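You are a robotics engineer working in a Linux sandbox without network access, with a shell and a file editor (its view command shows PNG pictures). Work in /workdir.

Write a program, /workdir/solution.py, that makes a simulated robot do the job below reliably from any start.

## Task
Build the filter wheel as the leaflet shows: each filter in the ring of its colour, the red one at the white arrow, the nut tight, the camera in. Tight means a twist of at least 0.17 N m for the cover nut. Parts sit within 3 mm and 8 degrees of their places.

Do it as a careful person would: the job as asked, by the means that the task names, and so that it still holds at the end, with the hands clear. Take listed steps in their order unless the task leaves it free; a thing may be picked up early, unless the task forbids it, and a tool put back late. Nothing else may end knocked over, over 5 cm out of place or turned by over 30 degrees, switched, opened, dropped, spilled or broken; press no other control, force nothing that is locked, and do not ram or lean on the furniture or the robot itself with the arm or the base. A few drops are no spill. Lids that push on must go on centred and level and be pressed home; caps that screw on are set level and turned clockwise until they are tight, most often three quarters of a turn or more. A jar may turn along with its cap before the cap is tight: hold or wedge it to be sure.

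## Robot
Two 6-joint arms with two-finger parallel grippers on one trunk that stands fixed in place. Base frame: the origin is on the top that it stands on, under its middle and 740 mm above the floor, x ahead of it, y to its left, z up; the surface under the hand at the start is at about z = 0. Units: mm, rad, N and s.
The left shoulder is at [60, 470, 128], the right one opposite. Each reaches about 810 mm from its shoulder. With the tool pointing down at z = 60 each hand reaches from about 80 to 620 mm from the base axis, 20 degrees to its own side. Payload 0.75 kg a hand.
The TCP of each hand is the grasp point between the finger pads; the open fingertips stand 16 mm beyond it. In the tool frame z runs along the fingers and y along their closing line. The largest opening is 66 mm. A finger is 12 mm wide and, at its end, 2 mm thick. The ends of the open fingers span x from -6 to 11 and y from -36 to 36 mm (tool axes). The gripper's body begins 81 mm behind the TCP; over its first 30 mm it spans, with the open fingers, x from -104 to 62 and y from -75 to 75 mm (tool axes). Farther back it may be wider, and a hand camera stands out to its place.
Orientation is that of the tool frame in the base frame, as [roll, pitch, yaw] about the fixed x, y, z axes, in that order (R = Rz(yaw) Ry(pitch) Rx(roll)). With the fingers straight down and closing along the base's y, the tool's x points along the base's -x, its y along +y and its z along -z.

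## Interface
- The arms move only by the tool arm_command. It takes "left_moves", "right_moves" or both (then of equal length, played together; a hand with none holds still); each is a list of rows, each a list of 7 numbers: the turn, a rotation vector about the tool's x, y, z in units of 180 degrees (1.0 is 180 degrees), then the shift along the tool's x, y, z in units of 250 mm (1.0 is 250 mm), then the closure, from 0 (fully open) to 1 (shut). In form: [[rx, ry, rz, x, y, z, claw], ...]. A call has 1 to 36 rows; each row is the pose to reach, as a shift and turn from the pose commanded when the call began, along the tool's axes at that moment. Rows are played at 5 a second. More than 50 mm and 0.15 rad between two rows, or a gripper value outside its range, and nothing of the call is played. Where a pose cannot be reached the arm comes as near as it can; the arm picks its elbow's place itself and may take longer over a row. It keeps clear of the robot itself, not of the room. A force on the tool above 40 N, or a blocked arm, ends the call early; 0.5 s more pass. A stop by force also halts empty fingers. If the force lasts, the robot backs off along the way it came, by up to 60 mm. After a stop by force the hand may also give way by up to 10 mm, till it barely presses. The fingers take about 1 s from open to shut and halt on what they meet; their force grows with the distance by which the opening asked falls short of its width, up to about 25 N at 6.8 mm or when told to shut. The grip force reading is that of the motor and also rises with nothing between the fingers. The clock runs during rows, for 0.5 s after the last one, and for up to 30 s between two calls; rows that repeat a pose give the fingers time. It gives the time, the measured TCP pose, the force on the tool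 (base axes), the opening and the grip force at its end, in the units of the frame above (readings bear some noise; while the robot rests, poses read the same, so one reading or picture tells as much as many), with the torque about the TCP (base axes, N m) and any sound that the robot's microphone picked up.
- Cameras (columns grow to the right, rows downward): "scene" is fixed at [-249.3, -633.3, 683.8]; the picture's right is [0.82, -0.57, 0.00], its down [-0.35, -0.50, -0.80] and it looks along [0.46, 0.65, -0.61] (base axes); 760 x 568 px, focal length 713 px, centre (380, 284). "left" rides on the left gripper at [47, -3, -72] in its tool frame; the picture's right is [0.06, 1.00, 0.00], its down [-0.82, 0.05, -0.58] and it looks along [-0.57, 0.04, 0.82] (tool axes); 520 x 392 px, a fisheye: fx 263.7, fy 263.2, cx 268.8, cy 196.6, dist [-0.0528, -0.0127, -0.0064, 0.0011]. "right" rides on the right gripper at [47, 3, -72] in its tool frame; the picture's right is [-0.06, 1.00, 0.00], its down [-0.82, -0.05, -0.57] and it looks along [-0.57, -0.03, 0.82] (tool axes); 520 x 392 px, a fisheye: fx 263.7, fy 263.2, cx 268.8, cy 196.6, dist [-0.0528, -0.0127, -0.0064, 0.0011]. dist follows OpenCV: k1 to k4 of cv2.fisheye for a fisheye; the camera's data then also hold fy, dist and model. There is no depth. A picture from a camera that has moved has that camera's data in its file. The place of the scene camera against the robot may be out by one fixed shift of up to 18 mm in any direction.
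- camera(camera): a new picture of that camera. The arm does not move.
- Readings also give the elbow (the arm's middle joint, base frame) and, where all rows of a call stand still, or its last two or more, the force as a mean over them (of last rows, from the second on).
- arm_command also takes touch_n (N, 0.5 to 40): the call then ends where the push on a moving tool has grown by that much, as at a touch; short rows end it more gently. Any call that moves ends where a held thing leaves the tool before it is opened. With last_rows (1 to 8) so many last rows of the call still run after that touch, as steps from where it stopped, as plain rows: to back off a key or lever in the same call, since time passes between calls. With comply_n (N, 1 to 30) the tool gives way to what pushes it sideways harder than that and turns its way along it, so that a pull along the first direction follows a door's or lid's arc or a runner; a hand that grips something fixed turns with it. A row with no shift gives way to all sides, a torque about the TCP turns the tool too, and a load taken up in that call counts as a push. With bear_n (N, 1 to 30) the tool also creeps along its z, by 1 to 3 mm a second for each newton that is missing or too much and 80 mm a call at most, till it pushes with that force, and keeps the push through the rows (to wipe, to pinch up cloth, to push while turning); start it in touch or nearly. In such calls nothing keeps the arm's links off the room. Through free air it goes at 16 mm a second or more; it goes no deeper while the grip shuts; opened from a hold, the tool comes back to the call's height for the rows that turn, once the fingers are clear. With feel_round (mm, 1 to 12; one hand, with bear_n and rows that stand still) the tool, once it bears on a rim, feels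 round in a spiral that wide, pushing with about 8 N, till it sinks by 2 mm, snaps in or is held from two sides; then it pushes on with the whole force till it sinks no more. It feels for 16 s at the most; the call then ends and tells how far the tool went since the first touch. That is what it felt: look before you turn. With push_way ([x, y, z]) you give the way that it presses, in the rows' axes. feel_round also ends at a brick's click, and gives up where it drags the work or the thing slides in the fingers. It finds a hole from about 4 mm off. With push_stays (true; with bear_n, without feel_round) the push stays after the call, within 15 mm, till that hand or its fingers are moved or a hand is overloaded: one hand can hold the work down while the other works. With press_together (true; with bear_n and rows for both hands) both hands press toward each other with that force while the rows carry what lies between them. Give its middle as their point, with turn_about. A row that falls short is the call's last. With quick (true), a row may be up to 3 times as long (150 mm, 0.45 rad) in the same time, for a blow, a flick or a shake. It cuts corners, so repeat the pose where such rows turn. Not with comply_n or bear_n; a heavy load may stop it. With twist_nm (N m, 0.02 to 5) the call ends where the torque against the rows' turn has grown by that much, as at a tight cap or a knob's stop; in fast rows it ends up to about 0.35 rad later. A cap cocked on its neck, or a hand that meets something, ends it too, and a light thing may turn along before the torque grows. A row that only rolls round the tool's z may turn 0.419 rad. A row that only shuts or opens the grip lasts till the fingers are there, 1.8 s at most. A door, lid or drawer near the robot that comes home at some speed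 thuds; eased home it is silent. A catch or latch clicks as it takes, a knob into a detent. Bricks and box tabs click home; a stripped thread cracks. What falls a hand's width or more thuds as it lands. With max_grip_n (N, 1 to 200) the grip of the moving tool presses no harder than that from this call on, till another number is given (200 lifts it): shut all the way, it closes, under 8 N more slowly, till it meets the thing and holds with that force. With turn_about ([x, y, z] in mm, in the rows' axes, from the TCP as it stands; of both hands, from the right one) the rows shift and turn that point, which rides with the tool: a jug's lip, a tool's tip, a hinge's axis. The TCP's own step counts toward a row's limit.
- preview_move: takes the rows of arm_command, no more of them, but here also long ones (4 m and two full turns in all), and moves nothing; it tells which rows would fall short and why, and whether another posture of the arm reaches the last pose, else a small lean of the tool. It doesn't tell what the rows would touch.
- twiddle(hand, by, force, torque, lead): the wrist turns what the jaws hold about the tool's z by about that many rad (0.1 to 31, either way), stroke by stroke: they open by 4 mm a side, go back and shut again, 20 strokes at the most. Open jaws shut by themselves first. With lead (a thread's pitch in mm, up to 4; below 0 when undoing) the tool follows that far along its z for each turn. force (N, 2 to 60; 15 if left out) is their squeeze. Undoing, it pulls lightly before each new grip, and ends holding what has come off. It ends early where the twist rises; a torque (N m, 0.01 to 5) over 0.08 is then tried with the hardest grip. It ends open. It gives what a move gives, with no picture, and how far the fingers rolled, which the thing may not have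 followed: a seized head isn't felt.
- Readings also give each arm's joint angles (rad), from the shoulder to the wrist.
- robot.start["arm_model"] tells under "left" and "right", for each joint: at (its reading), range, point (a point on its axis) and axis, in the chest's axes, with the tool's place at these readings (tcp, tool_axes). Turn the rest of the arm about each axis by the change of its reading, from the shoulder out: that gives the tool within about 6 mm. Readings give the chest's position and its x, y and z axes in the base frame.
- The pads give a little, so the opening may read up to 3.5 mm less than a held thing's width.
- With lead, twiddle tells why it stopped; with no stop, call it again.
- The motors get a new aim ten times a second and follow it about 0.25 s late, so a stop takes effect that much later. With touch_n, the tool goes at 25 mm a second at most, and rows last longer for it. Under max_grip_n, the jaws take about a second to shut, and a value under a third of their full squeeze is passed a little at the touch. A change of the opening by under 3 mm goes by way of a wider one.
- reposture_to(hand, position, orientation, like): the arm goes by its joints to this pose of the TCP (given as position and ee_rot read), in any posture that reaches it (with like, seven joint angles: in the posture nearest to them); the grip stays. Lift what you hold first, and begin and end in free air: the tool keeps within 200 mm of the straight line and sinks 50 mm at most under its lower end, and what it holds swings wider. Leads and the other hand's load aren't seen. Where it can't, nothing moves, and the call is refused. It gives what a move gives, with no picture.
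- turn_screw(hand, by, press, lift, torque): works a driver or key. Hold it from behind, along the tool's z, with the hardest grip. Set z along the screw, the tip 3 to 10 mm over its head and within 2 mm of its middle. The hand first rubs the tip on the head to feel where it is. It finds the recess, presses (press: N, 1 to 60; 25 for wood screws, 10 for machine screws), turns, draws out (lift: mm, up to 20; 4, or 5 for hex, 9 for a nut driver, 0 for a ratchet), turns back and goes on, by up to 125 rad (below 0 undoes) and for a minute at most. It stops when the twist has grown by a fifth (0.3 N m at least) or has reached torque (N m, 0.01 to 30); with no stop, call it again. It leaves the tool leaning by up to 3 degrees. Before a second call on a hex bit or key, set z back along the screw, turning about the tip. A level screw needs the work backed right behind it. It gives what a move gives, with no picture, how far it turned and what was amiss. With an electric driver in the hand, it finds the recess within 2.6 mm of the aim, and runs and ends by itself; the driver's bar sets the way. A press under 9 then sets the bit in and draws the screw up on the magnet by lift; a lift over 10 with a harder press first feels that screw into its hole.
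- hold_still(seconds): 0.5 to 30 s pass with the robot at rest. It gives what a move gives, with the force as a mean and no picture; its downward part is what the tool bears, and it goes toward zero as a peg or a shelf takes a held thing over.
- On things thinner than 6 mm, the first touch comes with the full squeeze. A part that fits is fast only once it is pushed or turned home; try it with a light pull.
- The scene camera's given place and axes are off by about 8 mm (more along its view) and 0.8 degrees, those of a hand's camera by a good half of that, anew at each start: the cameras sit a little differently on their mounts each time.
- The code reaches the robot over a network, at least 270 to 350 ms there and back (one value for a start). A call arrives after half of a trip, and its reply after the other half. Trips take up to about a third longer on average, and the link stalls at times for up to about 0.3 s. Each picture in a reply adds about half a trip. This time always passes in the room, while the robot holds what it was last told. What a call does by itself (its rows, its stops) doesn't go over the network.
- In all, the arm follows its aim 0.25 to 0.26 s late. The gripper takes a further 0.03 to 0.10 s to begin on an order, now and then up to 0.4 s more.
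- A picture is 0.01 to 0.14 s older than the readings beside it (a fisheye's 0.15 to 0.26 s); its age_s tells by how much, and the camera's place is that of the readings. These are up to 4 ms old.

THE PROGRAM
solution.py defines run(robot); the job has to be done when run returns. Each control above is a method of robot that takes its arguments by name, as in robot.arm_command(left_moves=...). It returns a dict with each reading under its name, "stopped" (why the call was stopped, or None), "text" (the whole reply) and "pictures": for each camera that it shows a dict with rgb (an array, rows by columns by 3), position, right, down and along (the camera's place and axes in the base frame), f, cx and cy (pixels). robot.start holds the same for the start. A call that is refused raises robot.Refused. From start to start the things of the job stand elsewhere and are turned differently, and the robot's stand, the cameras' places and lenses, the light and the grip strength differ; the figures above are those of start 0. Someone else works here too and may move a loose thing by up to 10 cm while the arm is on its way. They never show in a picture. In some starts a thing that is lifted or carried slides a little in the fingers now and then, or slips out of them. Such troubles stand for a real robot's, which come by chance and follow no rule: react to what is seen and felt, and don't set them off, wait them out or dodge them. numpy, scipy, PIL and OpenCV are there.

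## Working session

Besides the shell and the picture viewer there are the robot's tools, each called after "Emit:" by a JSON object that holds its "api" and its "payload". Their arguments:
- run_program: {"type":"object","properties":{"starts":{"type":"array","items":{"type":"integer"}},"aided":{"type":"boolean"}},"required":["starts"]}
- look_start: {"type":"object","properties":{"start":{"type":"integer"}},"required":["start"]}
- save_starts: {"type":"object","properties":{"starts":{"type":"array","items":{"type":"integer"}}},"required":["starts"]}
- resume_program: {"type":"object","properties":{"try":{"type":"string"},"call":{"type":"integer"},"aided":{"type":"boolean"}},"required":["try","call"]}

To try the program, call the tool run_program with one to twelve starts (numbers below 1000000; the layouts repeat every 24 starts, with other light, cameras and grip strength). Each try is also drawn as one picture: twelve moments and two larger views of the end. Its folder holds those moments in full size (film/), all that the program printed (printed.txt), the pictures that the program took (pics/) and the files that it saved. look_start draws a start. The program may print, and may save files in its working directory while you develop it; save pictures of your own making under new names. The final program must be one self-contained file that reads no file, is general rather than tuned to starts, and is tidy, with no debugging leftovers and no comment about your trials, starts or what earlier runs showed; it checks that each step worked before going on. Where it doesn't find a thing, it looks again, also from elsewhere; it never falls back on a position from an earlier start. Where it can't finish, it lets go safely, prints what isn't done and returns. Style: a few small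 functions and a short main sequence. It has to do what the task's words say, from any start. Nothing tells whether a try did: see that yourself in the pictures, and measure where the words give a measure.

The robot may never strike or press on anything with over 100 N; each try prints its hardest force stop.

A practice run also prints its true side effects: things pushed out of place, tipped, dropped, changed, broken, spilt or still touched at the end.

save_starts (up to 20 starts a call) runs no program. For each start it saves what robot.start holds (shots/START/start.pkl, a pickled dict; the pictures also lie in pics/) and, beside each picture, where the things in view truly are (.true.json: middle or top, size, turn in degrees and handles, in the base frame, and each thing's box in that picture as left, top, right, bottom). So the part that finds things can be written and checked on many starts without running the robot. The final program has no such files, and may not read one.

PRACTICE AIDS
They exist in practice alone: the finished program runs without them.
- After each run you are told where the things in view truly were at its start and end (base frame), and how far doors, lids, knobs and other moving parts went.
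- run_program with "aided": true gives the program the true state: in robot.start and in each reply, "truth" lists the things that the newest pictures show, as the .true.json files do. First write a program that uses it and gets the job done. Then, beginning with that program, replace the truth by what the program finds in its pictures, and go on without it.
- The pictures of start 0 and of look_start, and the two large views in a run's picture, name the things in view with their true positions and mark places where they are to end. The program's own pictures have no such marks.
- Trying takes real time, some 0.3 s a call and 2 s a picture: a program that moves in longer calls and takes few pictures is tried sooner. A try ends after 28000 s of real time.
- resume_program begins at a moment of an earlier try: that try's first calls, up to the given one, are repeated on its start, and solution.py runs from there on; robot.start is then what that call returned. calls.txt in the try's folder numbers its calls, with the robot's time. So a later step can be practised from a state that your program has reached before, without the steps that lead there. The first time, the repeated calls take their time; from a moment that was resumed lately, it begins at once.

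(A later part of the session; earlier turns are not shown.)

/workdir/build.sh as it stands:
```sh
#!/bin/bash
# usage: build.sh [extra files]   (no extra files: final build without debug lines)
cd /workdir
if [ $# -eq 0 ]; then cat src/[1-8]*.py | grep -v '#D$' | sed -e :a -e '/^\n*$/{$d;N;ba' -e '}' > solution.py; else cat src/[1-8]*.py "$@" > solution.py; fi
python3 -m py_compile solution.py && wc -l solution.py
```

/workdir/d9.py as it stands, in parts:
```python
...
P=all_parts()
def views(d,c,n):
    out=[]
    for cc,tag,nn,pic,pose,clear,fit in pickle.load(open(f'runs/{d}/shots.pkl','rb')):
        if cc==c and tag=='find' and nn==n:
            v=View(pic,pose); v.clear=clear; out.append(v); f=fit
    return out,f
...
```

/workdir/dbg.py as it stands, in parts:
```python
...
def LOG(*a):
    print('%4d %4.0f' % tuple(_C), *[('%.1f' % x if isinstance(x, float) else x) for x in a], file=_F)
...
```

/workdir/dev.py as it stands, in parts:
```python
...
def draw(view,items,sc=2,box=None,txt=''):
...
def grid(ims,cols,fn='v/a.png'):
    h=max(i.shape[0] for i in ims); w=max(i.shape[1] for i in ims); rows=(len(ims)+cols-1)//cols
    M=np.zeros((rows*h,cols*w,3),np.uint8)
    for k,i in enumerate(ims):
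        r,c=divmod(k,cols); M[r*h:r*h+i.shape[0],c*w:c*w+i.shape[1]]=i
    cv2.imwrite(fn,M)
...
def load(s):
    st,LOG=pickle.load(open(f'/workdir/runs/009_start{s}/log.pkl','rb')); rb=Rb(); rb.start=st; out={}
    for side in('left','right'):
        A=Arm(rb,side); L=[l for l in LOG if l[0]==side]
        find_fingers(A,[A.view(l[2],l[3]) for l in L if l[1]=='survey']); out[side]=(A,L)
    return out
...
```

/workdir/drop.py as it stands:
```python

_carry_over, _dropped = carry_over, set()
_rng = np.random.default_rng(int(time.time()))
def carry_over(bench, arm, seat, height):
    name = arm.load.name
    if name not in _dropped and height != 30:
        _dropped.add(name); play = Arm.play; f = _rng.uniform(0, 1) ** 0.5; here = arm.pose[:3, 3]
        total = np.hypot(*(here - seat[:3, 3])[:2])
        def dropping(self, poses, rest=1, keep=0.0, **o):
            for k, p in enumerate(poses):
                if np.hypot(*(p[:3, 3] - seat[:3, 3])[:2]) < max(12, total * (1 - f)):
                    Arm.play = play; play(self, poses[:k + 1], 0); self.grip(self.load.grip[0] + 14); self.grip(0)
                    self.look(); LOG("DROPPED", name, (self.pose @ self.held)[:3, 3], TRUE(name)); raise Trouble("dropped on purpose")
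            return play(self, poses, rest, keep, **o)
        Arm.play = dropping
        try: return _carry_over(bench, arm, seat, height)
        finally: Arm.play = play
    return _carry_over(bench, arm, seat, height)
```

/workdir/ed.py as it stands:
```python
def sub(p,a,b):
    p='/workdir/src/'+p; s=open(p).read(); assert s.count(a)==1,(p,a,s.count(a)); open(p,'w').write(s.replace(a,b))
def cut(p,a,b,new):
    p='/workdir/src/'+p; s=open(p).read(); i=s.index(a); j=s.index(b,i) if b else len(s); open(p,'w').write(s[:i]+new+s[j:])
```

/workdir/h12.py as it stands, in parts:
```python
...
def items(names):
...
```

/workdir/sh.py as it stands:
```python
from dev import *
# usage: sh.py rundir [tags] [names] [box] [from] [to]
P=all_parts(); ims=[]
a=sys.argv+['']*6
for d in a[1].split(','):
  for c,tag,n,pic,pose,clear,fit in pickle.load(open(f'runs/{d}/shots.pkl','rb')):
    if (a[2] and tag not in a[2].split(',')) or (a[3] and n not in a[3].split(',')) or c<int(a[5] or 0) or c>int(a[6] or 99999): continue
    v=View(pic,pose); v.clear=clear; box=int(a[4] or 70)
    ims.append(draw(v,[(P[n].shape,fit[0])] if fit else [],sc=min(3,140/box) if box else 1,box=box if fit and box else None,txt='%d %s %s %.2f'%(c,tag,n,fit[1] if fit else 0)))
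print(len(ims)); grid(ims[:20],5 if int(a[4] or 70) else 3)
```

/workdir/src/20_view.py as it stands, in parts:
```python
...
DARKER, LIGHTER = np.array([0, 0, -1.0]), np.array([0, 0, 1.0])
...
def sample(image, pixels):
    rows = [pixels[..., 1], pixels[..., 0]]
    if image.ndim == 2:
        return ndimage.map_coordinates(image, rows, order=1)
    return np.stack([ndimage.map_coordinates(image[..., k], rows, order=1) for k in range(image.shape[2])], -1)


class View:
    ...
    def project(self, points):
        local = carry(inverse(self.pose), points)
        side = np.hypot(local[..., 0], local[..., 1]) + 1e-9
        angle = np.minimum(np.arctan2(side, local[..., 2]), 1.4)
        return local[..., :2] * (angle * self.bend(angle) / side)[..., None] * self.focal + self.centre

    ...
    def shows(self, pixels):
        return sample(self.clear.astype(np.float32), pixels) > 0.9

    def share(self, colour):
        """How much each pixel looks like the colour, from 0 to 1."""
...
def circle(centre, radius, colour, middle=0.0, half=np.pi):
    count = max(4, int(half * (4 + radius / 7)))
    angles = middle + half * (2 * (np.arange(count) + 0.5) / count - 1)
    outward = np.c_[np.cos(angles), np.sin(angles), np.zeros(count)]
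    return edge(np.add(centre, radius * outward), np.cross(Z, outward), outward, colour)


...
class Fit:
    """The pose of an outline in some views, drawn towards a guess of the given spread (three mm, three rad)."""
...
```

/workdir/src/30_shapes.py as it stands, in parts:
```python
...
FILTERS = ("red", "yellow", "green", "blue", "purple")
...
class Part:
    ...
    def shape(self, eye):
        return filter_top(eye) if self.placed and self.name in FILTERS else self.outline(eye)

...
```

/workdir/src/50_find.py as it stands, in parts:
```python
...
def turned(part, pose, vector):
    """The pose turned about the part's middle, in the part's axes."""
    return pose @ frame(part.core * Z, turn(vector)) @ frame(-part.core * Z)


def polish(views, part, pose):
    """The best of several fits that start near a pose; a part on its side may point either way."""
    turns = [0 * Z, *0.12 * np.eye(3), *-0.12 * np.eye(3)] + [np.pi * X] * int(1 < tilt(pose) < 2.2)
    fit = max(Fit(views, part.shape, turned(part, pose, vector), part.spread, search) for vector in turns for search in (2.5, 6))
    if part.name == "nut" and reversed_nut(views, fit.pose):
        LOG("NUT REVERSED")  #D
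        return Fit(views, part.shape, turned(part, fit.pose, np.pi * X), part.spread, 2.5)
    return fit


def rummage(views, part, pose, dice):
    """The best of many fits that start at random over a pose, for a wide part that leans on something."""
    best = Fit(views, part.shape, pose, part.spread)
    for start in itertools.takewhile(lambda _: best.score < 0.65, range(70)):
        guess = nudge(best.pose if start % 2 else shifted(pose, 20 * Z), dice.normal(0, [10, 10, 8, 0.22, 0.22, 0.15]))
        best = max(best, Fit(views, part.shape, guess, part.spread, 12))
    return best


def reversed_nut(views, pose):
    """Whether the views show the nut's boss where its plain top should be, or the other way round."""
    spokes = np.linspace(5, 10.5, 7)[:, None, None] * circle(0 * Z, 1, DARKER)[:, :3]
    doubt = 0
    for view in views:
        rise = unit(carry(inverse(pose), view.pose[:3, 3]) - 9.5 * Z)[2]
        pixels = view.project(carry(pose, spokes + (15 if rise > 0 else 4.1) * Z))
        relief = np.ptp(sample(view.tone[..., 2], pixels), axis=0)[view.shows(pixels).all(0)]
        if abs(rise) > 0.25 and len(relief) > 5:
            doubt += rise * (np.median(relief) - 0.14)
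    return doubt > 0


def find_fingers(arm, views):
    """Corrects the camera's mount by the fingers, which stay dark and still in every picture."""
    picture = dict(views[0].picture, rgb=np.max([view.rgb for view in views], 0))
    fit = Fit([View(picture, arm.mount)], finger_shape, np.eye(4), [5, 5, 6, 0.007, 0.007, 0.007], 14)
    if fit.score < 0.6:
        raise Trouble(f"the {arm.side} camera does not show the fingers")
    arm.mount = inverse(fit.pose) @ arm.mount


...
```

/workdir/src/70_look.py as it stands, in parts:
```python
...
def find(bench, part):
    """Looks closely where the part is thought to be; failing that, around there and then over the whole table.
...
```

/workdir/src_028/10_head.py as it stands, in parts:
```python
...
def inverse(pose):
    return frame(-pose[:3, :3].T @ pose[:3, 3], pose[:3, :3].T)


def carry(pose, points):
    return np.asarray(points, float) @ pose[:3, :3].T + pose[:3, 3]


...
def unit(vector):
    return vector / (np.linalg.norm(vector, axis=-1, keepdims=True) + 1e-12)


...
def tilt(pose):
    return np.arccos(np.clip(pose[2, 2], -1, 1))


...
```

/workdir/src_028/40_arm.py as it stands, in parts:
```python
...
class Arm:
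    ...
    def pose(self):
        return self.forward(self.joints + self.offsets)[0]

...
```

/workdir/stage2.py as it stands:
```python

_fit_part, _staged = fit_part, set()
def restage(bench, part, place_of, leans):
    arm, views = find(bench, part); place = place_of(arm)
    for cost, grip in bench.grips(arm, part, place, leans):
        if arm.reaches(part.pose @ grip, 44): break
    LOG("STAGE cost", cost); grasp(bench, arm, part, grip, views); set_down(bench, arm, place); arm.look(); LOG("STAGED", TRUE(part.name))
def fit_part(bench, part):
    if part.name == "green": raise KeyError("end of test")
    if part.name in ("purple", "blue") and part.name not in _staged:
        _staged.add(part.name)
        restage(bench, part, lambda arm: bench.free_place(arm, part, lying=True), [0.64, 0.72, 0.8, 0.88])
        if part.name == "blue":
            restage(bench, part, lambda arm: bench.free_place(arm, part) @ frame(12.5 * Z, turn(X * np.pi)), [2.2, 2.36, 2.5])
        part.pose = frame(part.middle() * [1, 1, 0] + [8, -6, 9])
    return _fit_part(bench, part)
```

```bash
cd /workdir && for s in 13 14; do grep -E "STAGE|TROUBLE|=====|cost|find |hover|review blue" runs/031_start$s/log.txt | cut -c1-130 | sed -n '/STAGE/,$p' | head -60; done
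```

```text
 132  272 STAGE cost 5.8
 135  286 hover 0.72 0.74 err [ 5.2 -0.6  1.2] tilt 0.8/0
 160  324 STAGED ([203.0, 229.0, 25.0], -59.0, 90, [6.0, 44.0])
 164  333 find purple [211.8 220.3  15.2] 0.60 err [1.2 0.6 1.7] tilt 87.2/90 4 | err [1.6 0.9 1.8] tilt 90.2/90 | err [1.5 0.8 2.
 164  333 cost 156.6
 165  333 cost 6.4 lean 45.8 [293.3 246.9   7.5]
 168  354 hover 0.54 0.74 err [1.1 0.8 4.3] tilt 89.7/90
 185  387 ===== purple 2
 189  397 find purple [292.8 248.5  16.6] 0.82 err [ 2.8 -0.1  0.6] tilt 0.9/0 3 | err [ 0.7 -1.1  7.9] tilt 4.0/0 | err [ 2.8 -0.
 190  397 cost 7.3 lean 0.0 None
 192  411 hover 0.76 0.86 err [ 2.6 -0.1  0.6] tilt 0.7/0
 220  452 ===== blue 1
 224  460 find blue [255.8 333.6  18. ] 0.81 err [4.8 0.3 1.1] tilt 1.7/0 2 | err [4.6 0.1 0.8] tilt 1.9/0 | err [5.3 0.1 0.1] til
 227  460 STAGE cost 5.6
 230  472 hover 0.66 0.42 err [4.5 0.2 1.6] tilt 0.2/0
 249  504 STAGED ([204.0, 226.0, 25.0], -60.0, 90, [3.0, 47.0])
 253  512 find blue [203.5 226.4  26. ] 0.61 err [0.6 0.7 0.6] tilt 94.7/90 2 | err [ 2.   1.4 -1.5] tilt 89.3/90 | err [0.3 1.2 1
 254  512 STAGE cost 5.5
 259  531 hover 0.59 0.72 err [0.4 0.8 2. ] tilt 94.9/90
 281  566 STAGED ([199.0, 330.0, 15.0], -172.0, 0, [9.0, 22.0])
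 285  573 find blue [210.2 321.9  15.2] 0.79 err [4.6 1.2 0.7] tilt 1.3/0 2 | err [4.2 1.1 1.2] tilt 1.3/0 | err [5.  1.3 0.5] til
 286  573 cost 8.8 lean 0.0 None
 288  585 hover 0.79 0.87 err [4.7 1.3 0.9] tilt 1.8/0
 324  638   review blue [ 0.3  0.3 -0.2] tilt 1.2 yaw 0.0 ([299.0, 84.0, 25.0], -127.0, 0, [19.0, 32.0])
 324  638 ===== green 1
 140  280 STAGE cost 134.6
 143  288 hover 0.45 0.00 err [ 27.9 -90.5  -1.6] tilt 1.1/0
 143  288 TROUBLE the purple part is no longer where it was
 147  296 ===== purple 2
 151  302 find purple [154.  368.2   4.3] 0.00 err [ 28.  -90.2  -1.5] tilt 3.7/0 0 | err [ 2.  -1.   2.2] tilt 2.5/0
 161  323 find purple [128.4 457.5   8.6] 0.53 err [ 0.4  0.7 -1.3] tilt 3.4/0 2 | err [ 3.  -0.2  3.5] tilt 1.6/0 | err [0.6 0.7 
 161  323 cost 261.4
 161  323 cost 153.2
 161  323 cost 454.3
 161  323 TROUBLE there is no room to grip the purple part
 165  337 ===== purple 3
 175  359 find purple [126.7 459.2   5.1] 0.51 err [ 0.5  0.7 -0.7] tilt 2.0/0 2 | err [3.4 1.1 0.7] tilt 34.3/0 | err [0.3 0.4 3.
 205  420 find purple [131.4 457.5   6.1] 0.50 err [ 0.1  0.9 -0.8] tilt 2.7/0 2 | err [0.5 0.6 1.4] tilt 5.4/0 | err [0.1 0.6 0.9
 211  435 find purple [248.8   2.3  14.9] 0.31 err [ 123.2 -457.1   11.5] tilt 2.9/0 0
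 232  473 TROUBLE the purple part is nowhere to be seen
 234  476 ===== purple 4
 243  493 find purple [126.7 459.2   5.1] 0.52 err [0.5 1.1 0.3] tilt 1.6/0 2 | err [-1.6  2.4  1.9] tilt 24.2/0 | err [0.9 1.5 1.
 273  552 find purple [129.8 457.1   3.2] 0.32 err [0.1 0.5 1.5] tilt 7.3/0 1 | err [0.4 0.5 3. ] tilt 5.4/0
 296  596 TROUBLE the purple part is nowhere to be seen
 298  600 ===== purple 5
 307  619 find purple [126.7 459.2   5.1] 0.48 err [ 0.2  1.1 -1.1] tilt 2.4/0 2 | err [ 1.   0.6 -0.4] tilt 1.3/0 | err [0.2 0.7 
 307  619 cost 228.1
 307  619 cost 135.6
 307  619 cost 454.8
 307  619 TROUBLE there is no room to grip the purple part
 311  631 ===== purple 6
 320  648 find purple [126.5 459.6   5.3] 0.50 err [0.5 0.6 0.6] tilt 2.8/0 2 | err [-0.8  0.8  3.7] tilt 20.8/0 | err [0.3 0.6 1.
 320  648 cost 222.6
 320  648 cost 139.3
 320  648 cost 439.5
 320  648 TROUBLE there is no room to grip the purple part
 324  660 ===== purple 7
 334  683 find purple [126.8 459.1   7. ] 0.49 err [ 0.5  0.5 -0.8] tilt 3.0/0 2 | err [1.9 0.1 1. ] tilt 1.4/0 | err [0.7 0.2 3. 
 334  683 cost 230.5
 334  683 cost 146.5
 334  683 cost 440.0
 334  683 TROUBLE there is no room to grip the purple part
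 338  696 ===== purple 8
 347  713 find purple [126.8 458.9   5.7] 0.53 err [ 0.4  0.6 -0.3] tilt 1.7/0 2 | err [-1.4  0.9  3.1] tilt 21.5/0 | err [0.6 0.5
 347  713 cost 244.3
 347  713 cost 147.6
 347  713 cost 445.3
 347  713 TROUBLE there is no room to grip the purple part
 351  725 ===== purple 9
 360  743 find purple [126.7 459.1   6.1] 0.51 err [-0.1  0.5  1.1] tilt 7.5/0 2 | err [-1.1  1.3  4.7] tilt 23.0/0 | err [0.5 0.5
 360  743 cost 212.9
 360  743 cost 149.2
 360  743 cost 402.8
 360  743 TROUBLE there is no room to grip the purple part
```

```bash
cd /workdir && export OMP_NUM_THREADS=1; grep -E "STAGE|TROUBLE|=====|cost|find |hover" runs/030_start14/log.txt | cut -c1-130 | sed -n '/purple 1/,$p' | head -14; python3 sh.py 031_start14 find purple 0 160 310; python3 - <<'E'
import pickle
s=pickle.load(open('/workdir/runs/031_start14/start.pkl','rb'))
for k,v in s['arm_model']['left'].items(): print(k,v)
E
```

```text
 126  263 ===== purple 1
 130  271 find purple [153.2 367.6   6.3] 0.81 err [ 439.6 -959.9   25.9] tilt 1.8/0 2 | err [ 439.  -960.2   28.2] tilt 5.1/0 | e
 132  271 STAGE cost 34.7
 135  278 hover 0.77 0.85 err [ 439.4 -959.7   26.5] tilt 1.7/0
 155  309 STAGED ([295.0, 149.0, 25.0], -52.0, 90, [6.0, 44.0])
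 159  319 find purple [300.3 143.9  15.2] 0.57 err [  69.3 -624.4    9.3] tilt 96.2/90 3 | err [  68.3 -625.9   11.6] tilt 85.5/90
 159  319 cost 232.5
 160  319 cost 32.3 lean 45.8 [201.9 111.5   7.6]
 163  338 hover 0.38 0.22 err [  69.4 -624.5    9.3] tilt 96.0/90
 163  338 TROUBLE the purple part is no longer where it was
 166  346 ===== purple 2
 170  354 find purple [290.7 149.3  23.9] 0.58 err [  68.5 -626.7    8.9] tilt 87.9/90 2 | err [  68.1 -627.1    9.1] tilt 84.1/90
 170  354 cost 207.0
 171  354 cost 8.9 lean 45.8 [201.9 111.5   7.6]
14
at [0.95644, 0.55798, 0.0, 0.7936, 0.0014, 1.81235, 0.94789]
range [[-3.05433, 3.05433], [-1.81514, 1.22173], [0.0, 0.0], [0.03491, 3.10669], [-3.05433, 3.05433], [-1.8326, 2.19911], [-3.05433, 3.05433]]
point [[60.0, 470.0, -48.0], [60.0, 470.0, 0.0], [60.0, 470.0, 0.0], [180.7, 298.9, 223.0], [293.2, 139.4, 266.5], [349.5, 59.6, 288.3], [348.0, 61.5, 183.5]]
axis [[0.0, 0.0, -1.0], [0.8171, 0.5764, 0.0], [0.0, 0.0, 0.0], [0.8171, 0.5764, 0.0], [-0.5626, 0.7976, -0.2175], [0.8173, 0.5762, -0.0014], [0.014, -0.0173, 0.9998]]
slides [False, False, False, False, False, False, False]
tcp [346.8, 63.1, 88.6]
tool_axes [[-0.9999, 0.008, 0.0133], [0.0082, 0.9998, 0.0172], [-0.0132, 0.0173, -0.9998]]
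```

View /workdir/v/a.png

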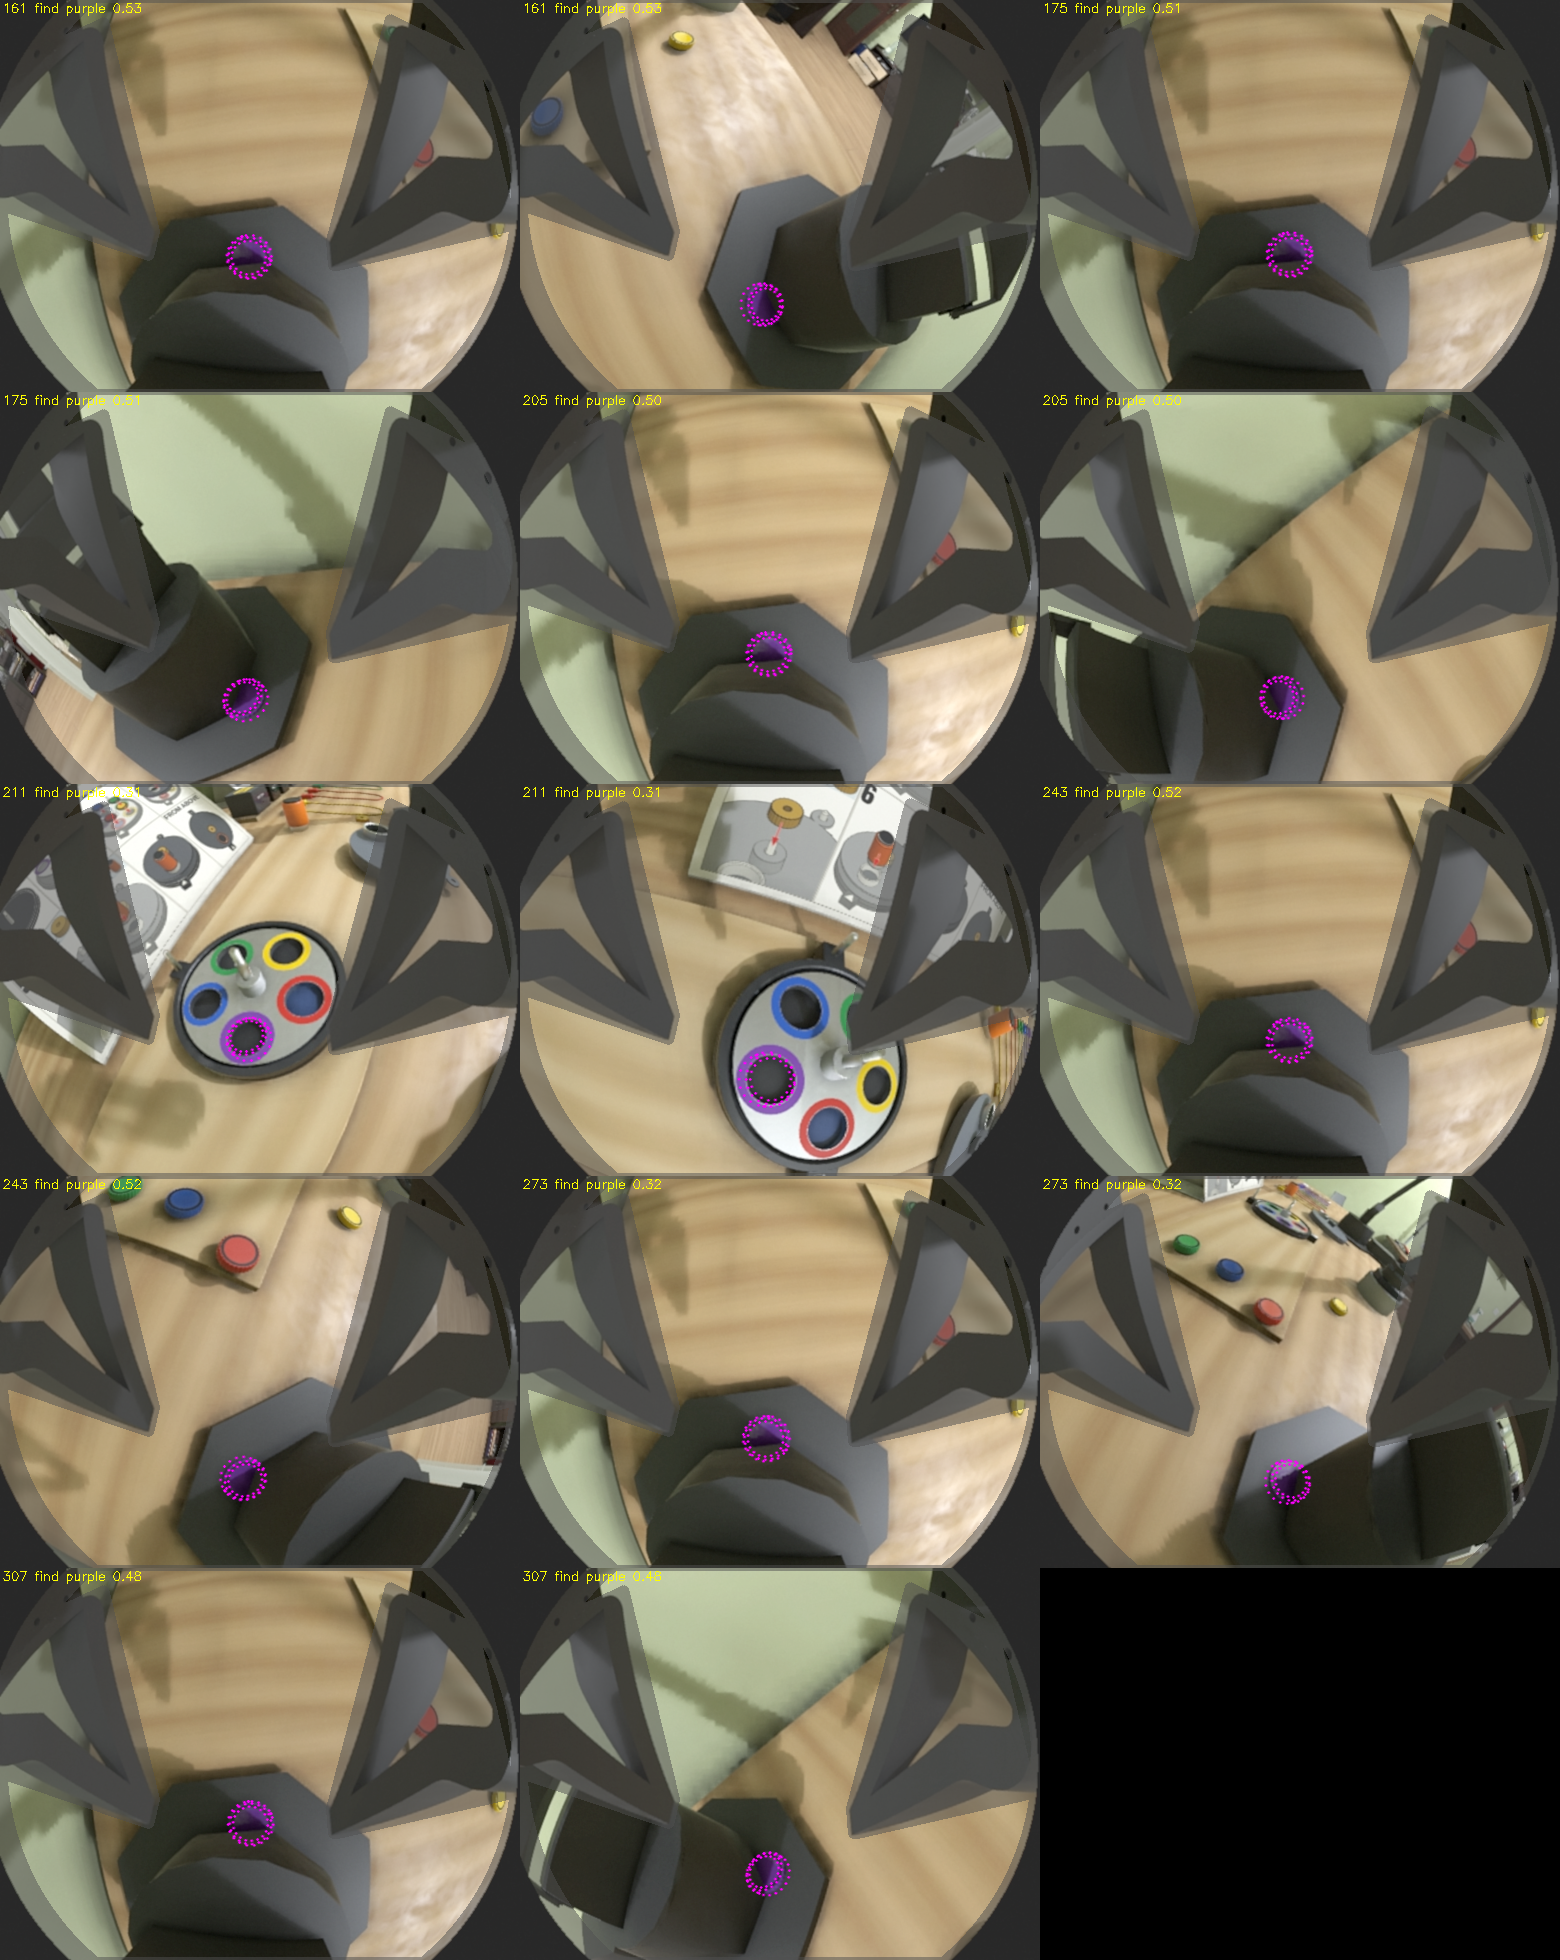

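```bash
cd /workdir && python3 - <<'E'
s=open('stage2.py').read()
s=s.replace('''    arm, views = find(bench, part); place = place_of(arm)
''','''    known = part.pose; arm, views = find(bench, part); place = place_of(arm)
    if known[:3, 2] @ part.pose[:3, 2] < 0: LOG("WRONG WAY"); part.pose = Fit(views, part.shape, known, part.spread).pose
''').replace('part.name in ("purple", "blue")','part.name in ("green", "blue")').replace('if part.name == "blue":','if True:').replace('part.name == "green": raise','part.name == "yellow": raise')
open('stage2.py','w').write(s)
E
./build.sh dbg.py stage2.py
```

```text
1354 solution.py
```

Emit:
{"api": "run_program", "payload": {"starts": [13,19], "aided": true}}

```text
start 13: the program ran to its end; ended at 954 s after 472 calls; force stops 0; side effects: none; picture: runs/032_start13/film.png
truly, at the start (base frame, mm): filter disc middle [285.0, 227.0, 20.0], turned -40.0 degrees; red filter middle [198.0, 427.0, 12.0], turned -140.0 degrees; yellow filter middle [11.0, 288.0, 6.0], turned 178.0 degrees; green filter middle [320.0, 340.0, 15.0], turned -90.0 degrees; blue filter middle [253.0, 338.0, 15.0], turned -90.0 degrees; purple filter middle [308.0, 408.0, 15.0], turned 56.0 degrees; wheel cover middle [221.0, -131.0, 25.0], turned -7.0 degrees; planet camera middle [321.0, -276.0, 39.0], turned 5.0 degrees; cover nut middle [233.0, -247.0, 17.0], turned 0.0 degrees; filter wheel leaflet middle [503.0, 51.0, 133.0], turned -94.0 degrees; wheel housing middle [264.0, 60.0, 39.0], turned -90.0 degrees; filter wheel board middle [265.0, 60.0, 5.0], turned -90.0 degrees; yellow plug middle [377.0, -366.0, 7.0], turned -90.0 degrees; yellow lead middle [263.0, -398.0, 3.0]; yellow plug middle [377.0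, -430.0, 7.0], turned -90.0 degrees
truly, at the end (base frame, mm): filter disc middle [266.0, 60.0, 28.0], turned -90.0 degrees; red filter middle [198.0, 427.0, 12.0], turned -140.0 degrees; yellow filter middle [11.0, 288.0, 6.0], turned 178.0 degrees; green filter middle [299.0, 35.0, 25.0], turned 158.0 degrees; blue filter middle [299.0, 85.0, 25.0], turned -80.0 degrees; purple filter middle [252.0, 100.0, 25.0], turned 23.0 degrees; wheel cover middle [221.0, -131.0, 25.0], turned -7.0 degrees; planet camera middle [321.0, -276.0, 39.0], turned 5.0 degrees; cover nut middle [233.0, -247.0, 17.0], turned 0.0 degrees; wheel housing middle [265.0, 60.0, 39.0], turned -90.0 degrees; filter wheel board middle [265.0, 60.0, 5.0], turned -90.0 degrees; red plug middle [376.0, -491.0, 7.0], turned -90.0 degrees; filter wheel leaflet middle [503.0, 51.0, 133.0], turned -94.0 degrees; yellow plug middle [377.0, -430.0, 7.0], turned -90.0 degrees; red plug middle [376.0, -555.0, 7.0], turned -90.0 degrees; yellow plug middle [377.0, -366.0, 7.0], turned -90.0 degrees
Trying again: the blue part is no longer where it was
EXC ^^^^^^^^^^
  File "solution.py", line 1347, in fit_part
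    if part.name == "yellow": raise KeyError("end of test")
                              ^^^^^^^^^^^^^^^^^^^^^^^^^^^^^
KeyError: 'end of test'

start 19: the program ran to its end; ended at 617 s after 314 calls; force stops 0; side effects: none; picture: runs/032_start19/film.png
truly, at the start (base frame, mm): filter disc middle [285.0, 128.0, 20.0], turned -40.0 degrees; red filter middle [116.0, 235.0, 6.0], turned 153.0 degrees; yellow filter middle [71.0, 145.0, 6.0], turned -96.0 degrees; green filter middle [320.0, 240.0, 15.0], turned -90.0 degrees; blue filter middle [253.0, 238.0, 15.0], turned -90.0 degrees; purple filter middle [217.0, 296.0, 15.0], turned 159.0 degrees; wheel cover middle [269.0, -218.0, 25.0], turned -90.0 degrees; planet camera middle [395.0, -352.0, 30.0], turned 162.0 degrees; cover nut middle [213.0, -375.0, 17.0], turned -62.0 degrees; filter wheel leaflet middle [488.0, -62.0, 133.0], turned -90.0 degrees; wheel housing middle [265.0, -40.0, 39.0], turned -90.0 degrees; filter wheel board middle [265.0, -40.0, 5.0], turned -90.0 degrees; yellow plug middle [378.0, -466.0, 7.0], turned -90.0 degrees; yellow lead middle [263.0, -498.0, 3.0]; yellow plug middle [378.0, -530.0, 7.0], turned -90.0 degrees
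truly, at the end (base frame, mm): filter disc middle [265.0, -39.0, 28.0], turned -90.0 degrees; red filter middle [116.0, 235.0, 6.0], turned 153.0 degrees; yellow filter middle [71.0, 145.0, 6.0], turned -96.0 degrees; green filter middle [298.0, -64.0, 25.0], turned -85.0 degrees; blue filter middle [298.0, -14.0, 25.0], turned -3.0 degrees; purple filter middle [251.0, 0.0, 25.0], turned 169.0 degrees; wheel cover middle [269.0, -218.0, 25.0], turned -90.0 degrees; planet camera middle [395.0, -352.0, 30.0], turned 162.0 degrees; cover nut middle [213.0, -375.0, 17.0], turned -62.0 degrees; wheel housing middle [264.0, -39.0, 39.0], turned -90.0 degrees; filter wheel board middle [265.0, -40.0, 5.0], turned -90.0 degrees; yellow plug middle [378.0, -466.0, 7.0], turned -90.0 degrees; yellow plug middle [378.0, -530.0, 7.0], turned -90.0 degrees; filter wheel leaflet middle [488.0, -62.0, 133.0], turned -90.0 degrees; red plug middle [376.0, -591.0, 7.0], turned -90.0 degrees; yellow lead middle [263.0, -498.0, 3.0]
Trying again: the blue part is no longer where it was
Trying again: the green part is no longer where it was
EXC ^^^^^^^^^^
  File "solution.py", line 1347, in fit_part
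    if part.name == "yellow": raise KeyError("end of test")
                              ^^^^^^^^^^^^^^^^^^^^^^^^^^^^^
KeyError: 'end of test'
```

```bash
cd /workdir && for s in 13 19; do grep -E "STAGE|TROUBLE|=====|cost|find |hover|WRONG" runs/032_start$s/log.txt | cut -c1-100 | sed -n '/STAGE/,$p' | head -70; done
```

```text
 163  327 STAGE cost 6.0
 165  334 hover 0.75 0.83 err [4.6 0.2 1.3] tilt 1.3/0
 184  369 STAGED ([204.0, 226.0, 25.0], -59.0, 90, [7.0, 43.0])
 188  378 find blue [203.3 225.3  26.2] 0.60 err [2.6 1.3 1. ] tilt 101.4/90 2 | err [2.2 0.8 0.9] t
 189  378 STAGE cost 5.1
 192  394 hover 0.43 0.24 err [2.4 1.4 1.1] tilt 101.5/90
 192  394 TROUBLE the blue part is no longer where it was
 195  402 ===== blue 2
 199  410 find blue [205.2 223.7  25.4] 0.59 err [2.2 1.5 2.5] tilt 97.3/90 2 | err [-1.8 -1.2 -2.8]
 199  410 cost 229.0
 200  410 cost 9.5 lean 50.4 [202.4 326.1   7.8]
 202  424 hover 0.58 0.77 err [1.4 1.2 3.6] tilt 91.2/90
 221  458 ===== blue 3
 228  473 find blue [203.6 327.7  16.2] 0.72 err [4.6 1.1 0.2] tilt 4.2/0 2 | err [4.2 0.9 0.4] tilt
 229  473 cost 2.1 lean 0.0 None
 232  491 hover 0.71 0.85 err [4.4 1.  0.2] tilt 2.6/0
 265  541 ===== green 1
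 269  551 find green [321.9 335.2  16.9] 0.80 err [ 4.6 -1.2  3.6] tilt 0.9/0 2 | err [ 4.5 -1.2  3.
 273  551 STAGE cost 5.7
 276  564 hover 0.72 0.65 err [ 4.1 -1.2  4.5] tilt 0.6/0
 296  596 STAGED ([203.0, 248.0, 25.0], -58.0, 90, [3.0, 47.0])
 300  605 find green [203.7 244.9  25.5] 0.60 err [2.7 0.1 1.5] tilt 89.1/90 2 | err [2.5 0.  2.2] t
 301  605 STAGE cost 17.6
 304  620 hover 0.43 0.51 err [2.5 0.2 1.7] tilt 88.9/90
 325  656 STAGED ([290.0, 331.0, 15.0], 162.0, 180, [9.0, 22.0])
 330  665 find green [300.6 320.5  15.2] 0.65 err [ 4.9 -0.6  2.3] tilt 175.4/180 2 | err [ 4.8 -0.8
 330  665 cost 1337.0
 330  665 cost 1032.7
 331  665 cost 6.2 lean 135.2 [208.1 229.3  23.7]
 333  675 hover 0.58 0.60 err [ 4.7 -1.1  3.8] tilt 177.2/180
 353  710 ===== green 2
 357  719 find green [201.6 225.7  24.6] 0.58 err [ 0.9 -0.1  2.1] tilt 91.2/90 2 | err [1.7 0.3 3.6
 357  719 cost 230.6
 358  719 cost 6.5 lean 50.4 [292.4 326.4   7.7]
 360  731 hover 0.36 0.34 err [ 0.7 -0.4  4.5] tilt 88.7/90
 382  770 ===== green 3
 386  780 find green [293.  326.5  11.9] 0.65 err [ 5.4 -0.3  1.8] tilt 174.4/180 2 | err [ 5.2 -0.4
 386  780 cost 1330.4
 386  780 cost 1017.9
 387  780 cost 6.1 lean 135.2 [208.1 229.3  23.7]
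 389  790 hover 0.56 0.72 err [ 4.9 -0.7  3.9] tilt 176.6/180
 407  822 ===== green 4
 411  831 find green [202.3 225.7  25.1] 0.59 err [2.4 0.2 0.5] tilt 88.8/90 2 | err [2.1 0.1 1.6] t
 411  831 cost 171.1
 412  831 cost 6.2 lean 45.8 [292.4 326.4   7.7]
 415  848 hover 0.56 0.72 err [2.2 0.6 1.9] tilt 89.6/90
 431  876 ===== green 5
 435  886 find green [291.3 326.2  16.6] 0.76 err [ 5.1 -0.5  2.5] tilt 2.7/0 2 | err [ 4.7 -0.7  3.
 436  886 cost 2.6 lean 0.0 None
 438  898 hover 0.77 0.86 err [ 4.9 -0.6  2.9] tilt 2.2/0
 472  954 ===== yellow 1
 154  321 STAGE cost 18.8
 156  327 hover 0.80 0.73 err [-0.8 -0.   1.5] tilt 0.1/0
 179  364 STAGED ([203.0, 137.0, 25.0], 115.0, 90, [8.0, 42.0])
 186  377 find blue [204.  131.1  25.9] 0.66 err [-1.2 -0.4  1.4] tilt 89.6/90 2 | err [-1.1 -0.5  1
 187  377 STAGE cost 18.1
 190  394 hover 0.56 0.26 err [-1.3 -0.6  1.6] tilt 88.6/90
 190  394 TROUBLE the blue part is no longer where it was
 194  403 ===== blue 2
 198  412 find blue [201.2 138.4  25.3] 0.67 err [-1.5 -0.5  1.5] tilt 96.9/90 2 | err [-4.8 -2.3  0
 198  412 cost 274.9
 198  412 cost 114.5
 199  412 cost 3.4 lean 90.0 [208.6 275.4  23.7]
 201  424 hover 0.58 0.53 err [-1.7 -0.5  1.1] tilt 97.0/90
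 218  451 ===== blue 3
 222  459 find blue [203.  270.8  23. ] 0.86 err [-0.8  0.4  0.4] tilt 3.4/0 2 | err [-0.8  0.4  0.7
 223  459 cost 3.0 lean 0.0 None
 225  469 hover 0.83 0.88 err [-0.9  0.4  0.8] tilt 1.3/0
 261  525 ===== green 1
 265  534 find green [318.8 242.7  14.8] 0.85 err [-0.9  0.5  1. ] tilt 0.5/0 2 | err [-0.5  0.6  0.
 266  534 STAGE cost 8.3
 268  540 hover 0.56 0.00 err [ 51.2 -29.5   0.8] tilt 0.7/0
 268  540 TROUBLE the green part is no longer where it was
 271  546 ===== green 2
 275  553 find green [318.7 242.   15. ] 0.00 err [ 51.1 -29.5   1. ] tilt 0.5/0 0 | err [-1.   0.5 
 279  563 find green [266.7 272.   14.4] 0.86 err [-1.8  0.3  1.4] tilt 0.3/0 2 | err [-1.8 -0.   0.
 280  563 cost 3.6 lean 8.6 None
 282  570 hover 0.84 0.85 err [-1.8  0.3  1.4] tilt 0.2/0
 314  616 ===== yellow 1
```

```bash
cd /workdir && export OMP_NUM_THREADS=1; cat > e1.py <<'E'
from ed import *
cut('50_find.py','''    if part.name == "nut" and reversed_nut''','def rummage','''    if (part.name == "nut" or part.name in FILTERS and lying) and wrong_way_round(views, part, fit.pose):
        LOG("REVERSED")  #D
        return Fit(views, part.shape, turned(part, fit.pose, np.pi * X), part.spread, 2.5)
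    return fit


''')
sub('50_find.py','''    turns = [0 * Z, *0.12 * np.eye(3), *-0.12 * np.eye(3)] + [np.pi * X] * int(1 < tilt(pose) < 2.2)''','''    lying = 1 < tilt(pose) < 2.2
    turns = [0 * Z, *0.12 * np.eye(3), *-0.12 * np.eye(3)] + [np.pi * X] * int(lying)''')
cut('50_find.py','def reversed_nut','def find_fingers','''def wrong_way_round(views, part, pose):
    """Whether the views show the underside where the top should be, or the top where the underside should be.
    A nut's underside has a boss, a filter's has no colour."""
    spokes = np.linspace(5, 10.5, 7)[:, None, None] * circle(0 * Z, 1, DARKER)[:, :3]
    doubt = 0
    for view in views:
        rise = unit(carry(inverse(pose), view.pose[:3, 3]) - part.core * Z)[2]
        pixels = view.project(carry(pose, spokes + (part.height if rise > 0 else 2 * part.core - part.height) * Z))
        pixels = pixels[:, view.shows(pixels).all(0)]
        if abs(rise) > 0.25 and pixels.shape[1] > 5:
            doubt += rise * (np.median(np.ptp(sample(view.tone[..., 2], pixels), axis=0)) - 0.14 if part.name == "nut"
                             else 0.5 - sample(view.share(part.colour), pixels).mean())
    return doubt > 0


''')
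E
python3 e1.py; cat > d11.py <<'E'
from d9 import *
ims=[]
for d,c,n in (('032_start13',188,'blue'),('032_start13',199,'blue'),('032_start13',300,'green'),('032_start13',357,'green'),('032_start13',411,'green'),('032_start19',186,'blue'),('032_start19',198,'blue'),('031_start13',164,'purple'),('031_start13',253,'blue')):
    V,f=views(d,c,n); part=P[n]
    print(d,c,[round(unit(carry(inverse(f[0]),v.pose[:3,3])-part.core*Z)[2],2) for v in V],wrong_way_round(V,part,f[0]),wrong_way_round(V,part,turned(part,f[0],np.pi*X)))
    ims+=[draw(v,[(part.shape,f[0])],sc=2,box=40,txt=str(c)) for v in V]
grid(ims,6)
E
python3 d11.py
```

```text
032_start13 188 [np.float64(-0.16), np.float64(0.07)] False False
032_start13 199 [np.float64(-0.11), np.float64(-0.34)] False True
032_start13 300 [np.float64(0.07), np.float64(0.28)] True False
032_start13 357 [np.float64(-0.09), np.float64(-0.28)] False True
032_start13 411 [np.float64(0.07), np.float64(0.29)] True False
032_start19 186 [np.float64(0.02), np.float64(0.27)] True False
032_start19 198 [np.float64(-0.11), np.float64(-0.37)] False True
031_start13 164 [np.float64(0.07), np.float64(0.31)] True False
031_start13 253 [np.float64(-0.12), np.float64(-0.33)] False True
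```

View /workdir/v/a.png

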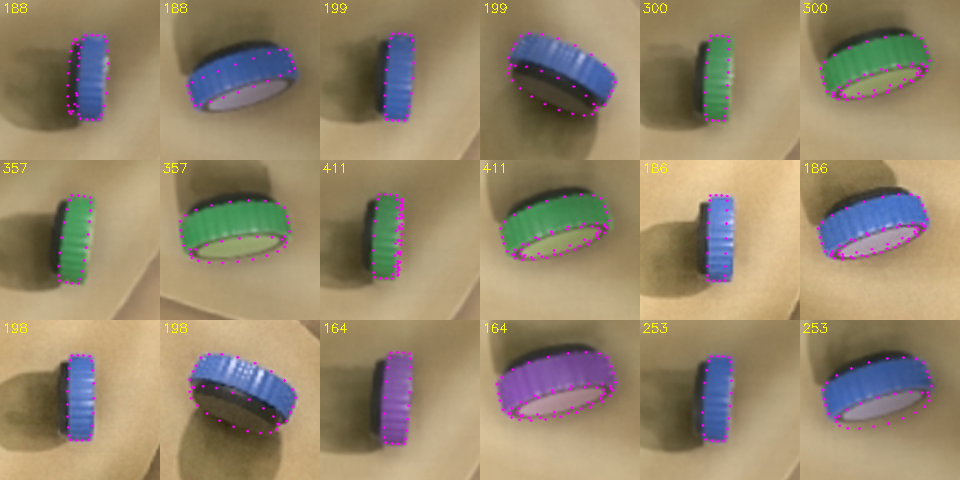

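```bash
cd /workdir && export OMP_NUM_THREADS=1; cat > e1.py <<'E'
from ed import *
cut('50_find.py','''        pixels = pixels[:, view.shows''','''    return doubt > 0''','''        light = sample(view.tone[..., 2], pixels)[:, view.shows(pixels).all(0)]
        if abs(rise) > 0.25 and light.shape[1] > 5:
            LOG("   light", np.median(light))  #D
            doubt += rise * (np.median(np.ptp(light, axis=0)) - 0.14 if part.name == "nut" else -0.6 - np.median(light))
''')
sub('50_find.py',"a filter's has no colour","a filter's is dark")
E
python3 e1.py; sed -i '1a LOG=lambda *a: print(*a,end=" ")\nimport dev; dev.LOG=LOG' d11.py; python3 d11.py; sed -i '/LOG("   light"/d' src/50_find.py
```

```text
032_start13 188 [np.float64(-0.16), np.float64(0.07)] False False
   light -1.1813049    light -1.1813049 032_start13 199 [np.float64(-0.11), np.float64(-0.34)] False True
   light -0.14256985    light -0.14256985 032_start13 300 [np.float64(0.07), np.float64(0.28)] False True
   light -0.10876255    light -0.10876255 032_start13 357 [np.float64(-0.09), np.float64(-0.28)] True False
   light -0.21470647    light -0.21470647 032_start13 411 [np.float64(0.07), np.float64(0.29)] False True
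   light -0.19448785    light -0.19448785 032_start19 186 [np.float64(0.02), np.float64(0.27)] False True
   light -1.1470968    light -1.1470968 032_start19 198 [np.float64(-0.11), np.float64(-0.37)] False True
   light -0.16470063    light -0.16470063 031_start13 164 [np.float64(0.07), np.float64(0.31)] False True
   light -0.32906643    light -0.32906643 031_start13 253 [np.float64(-0.12), np.float64(-0.33)] True False
```

```bash
cd /workdir && ./build.sh dbg.py drop.py
```

```text
1357 solution.py
```

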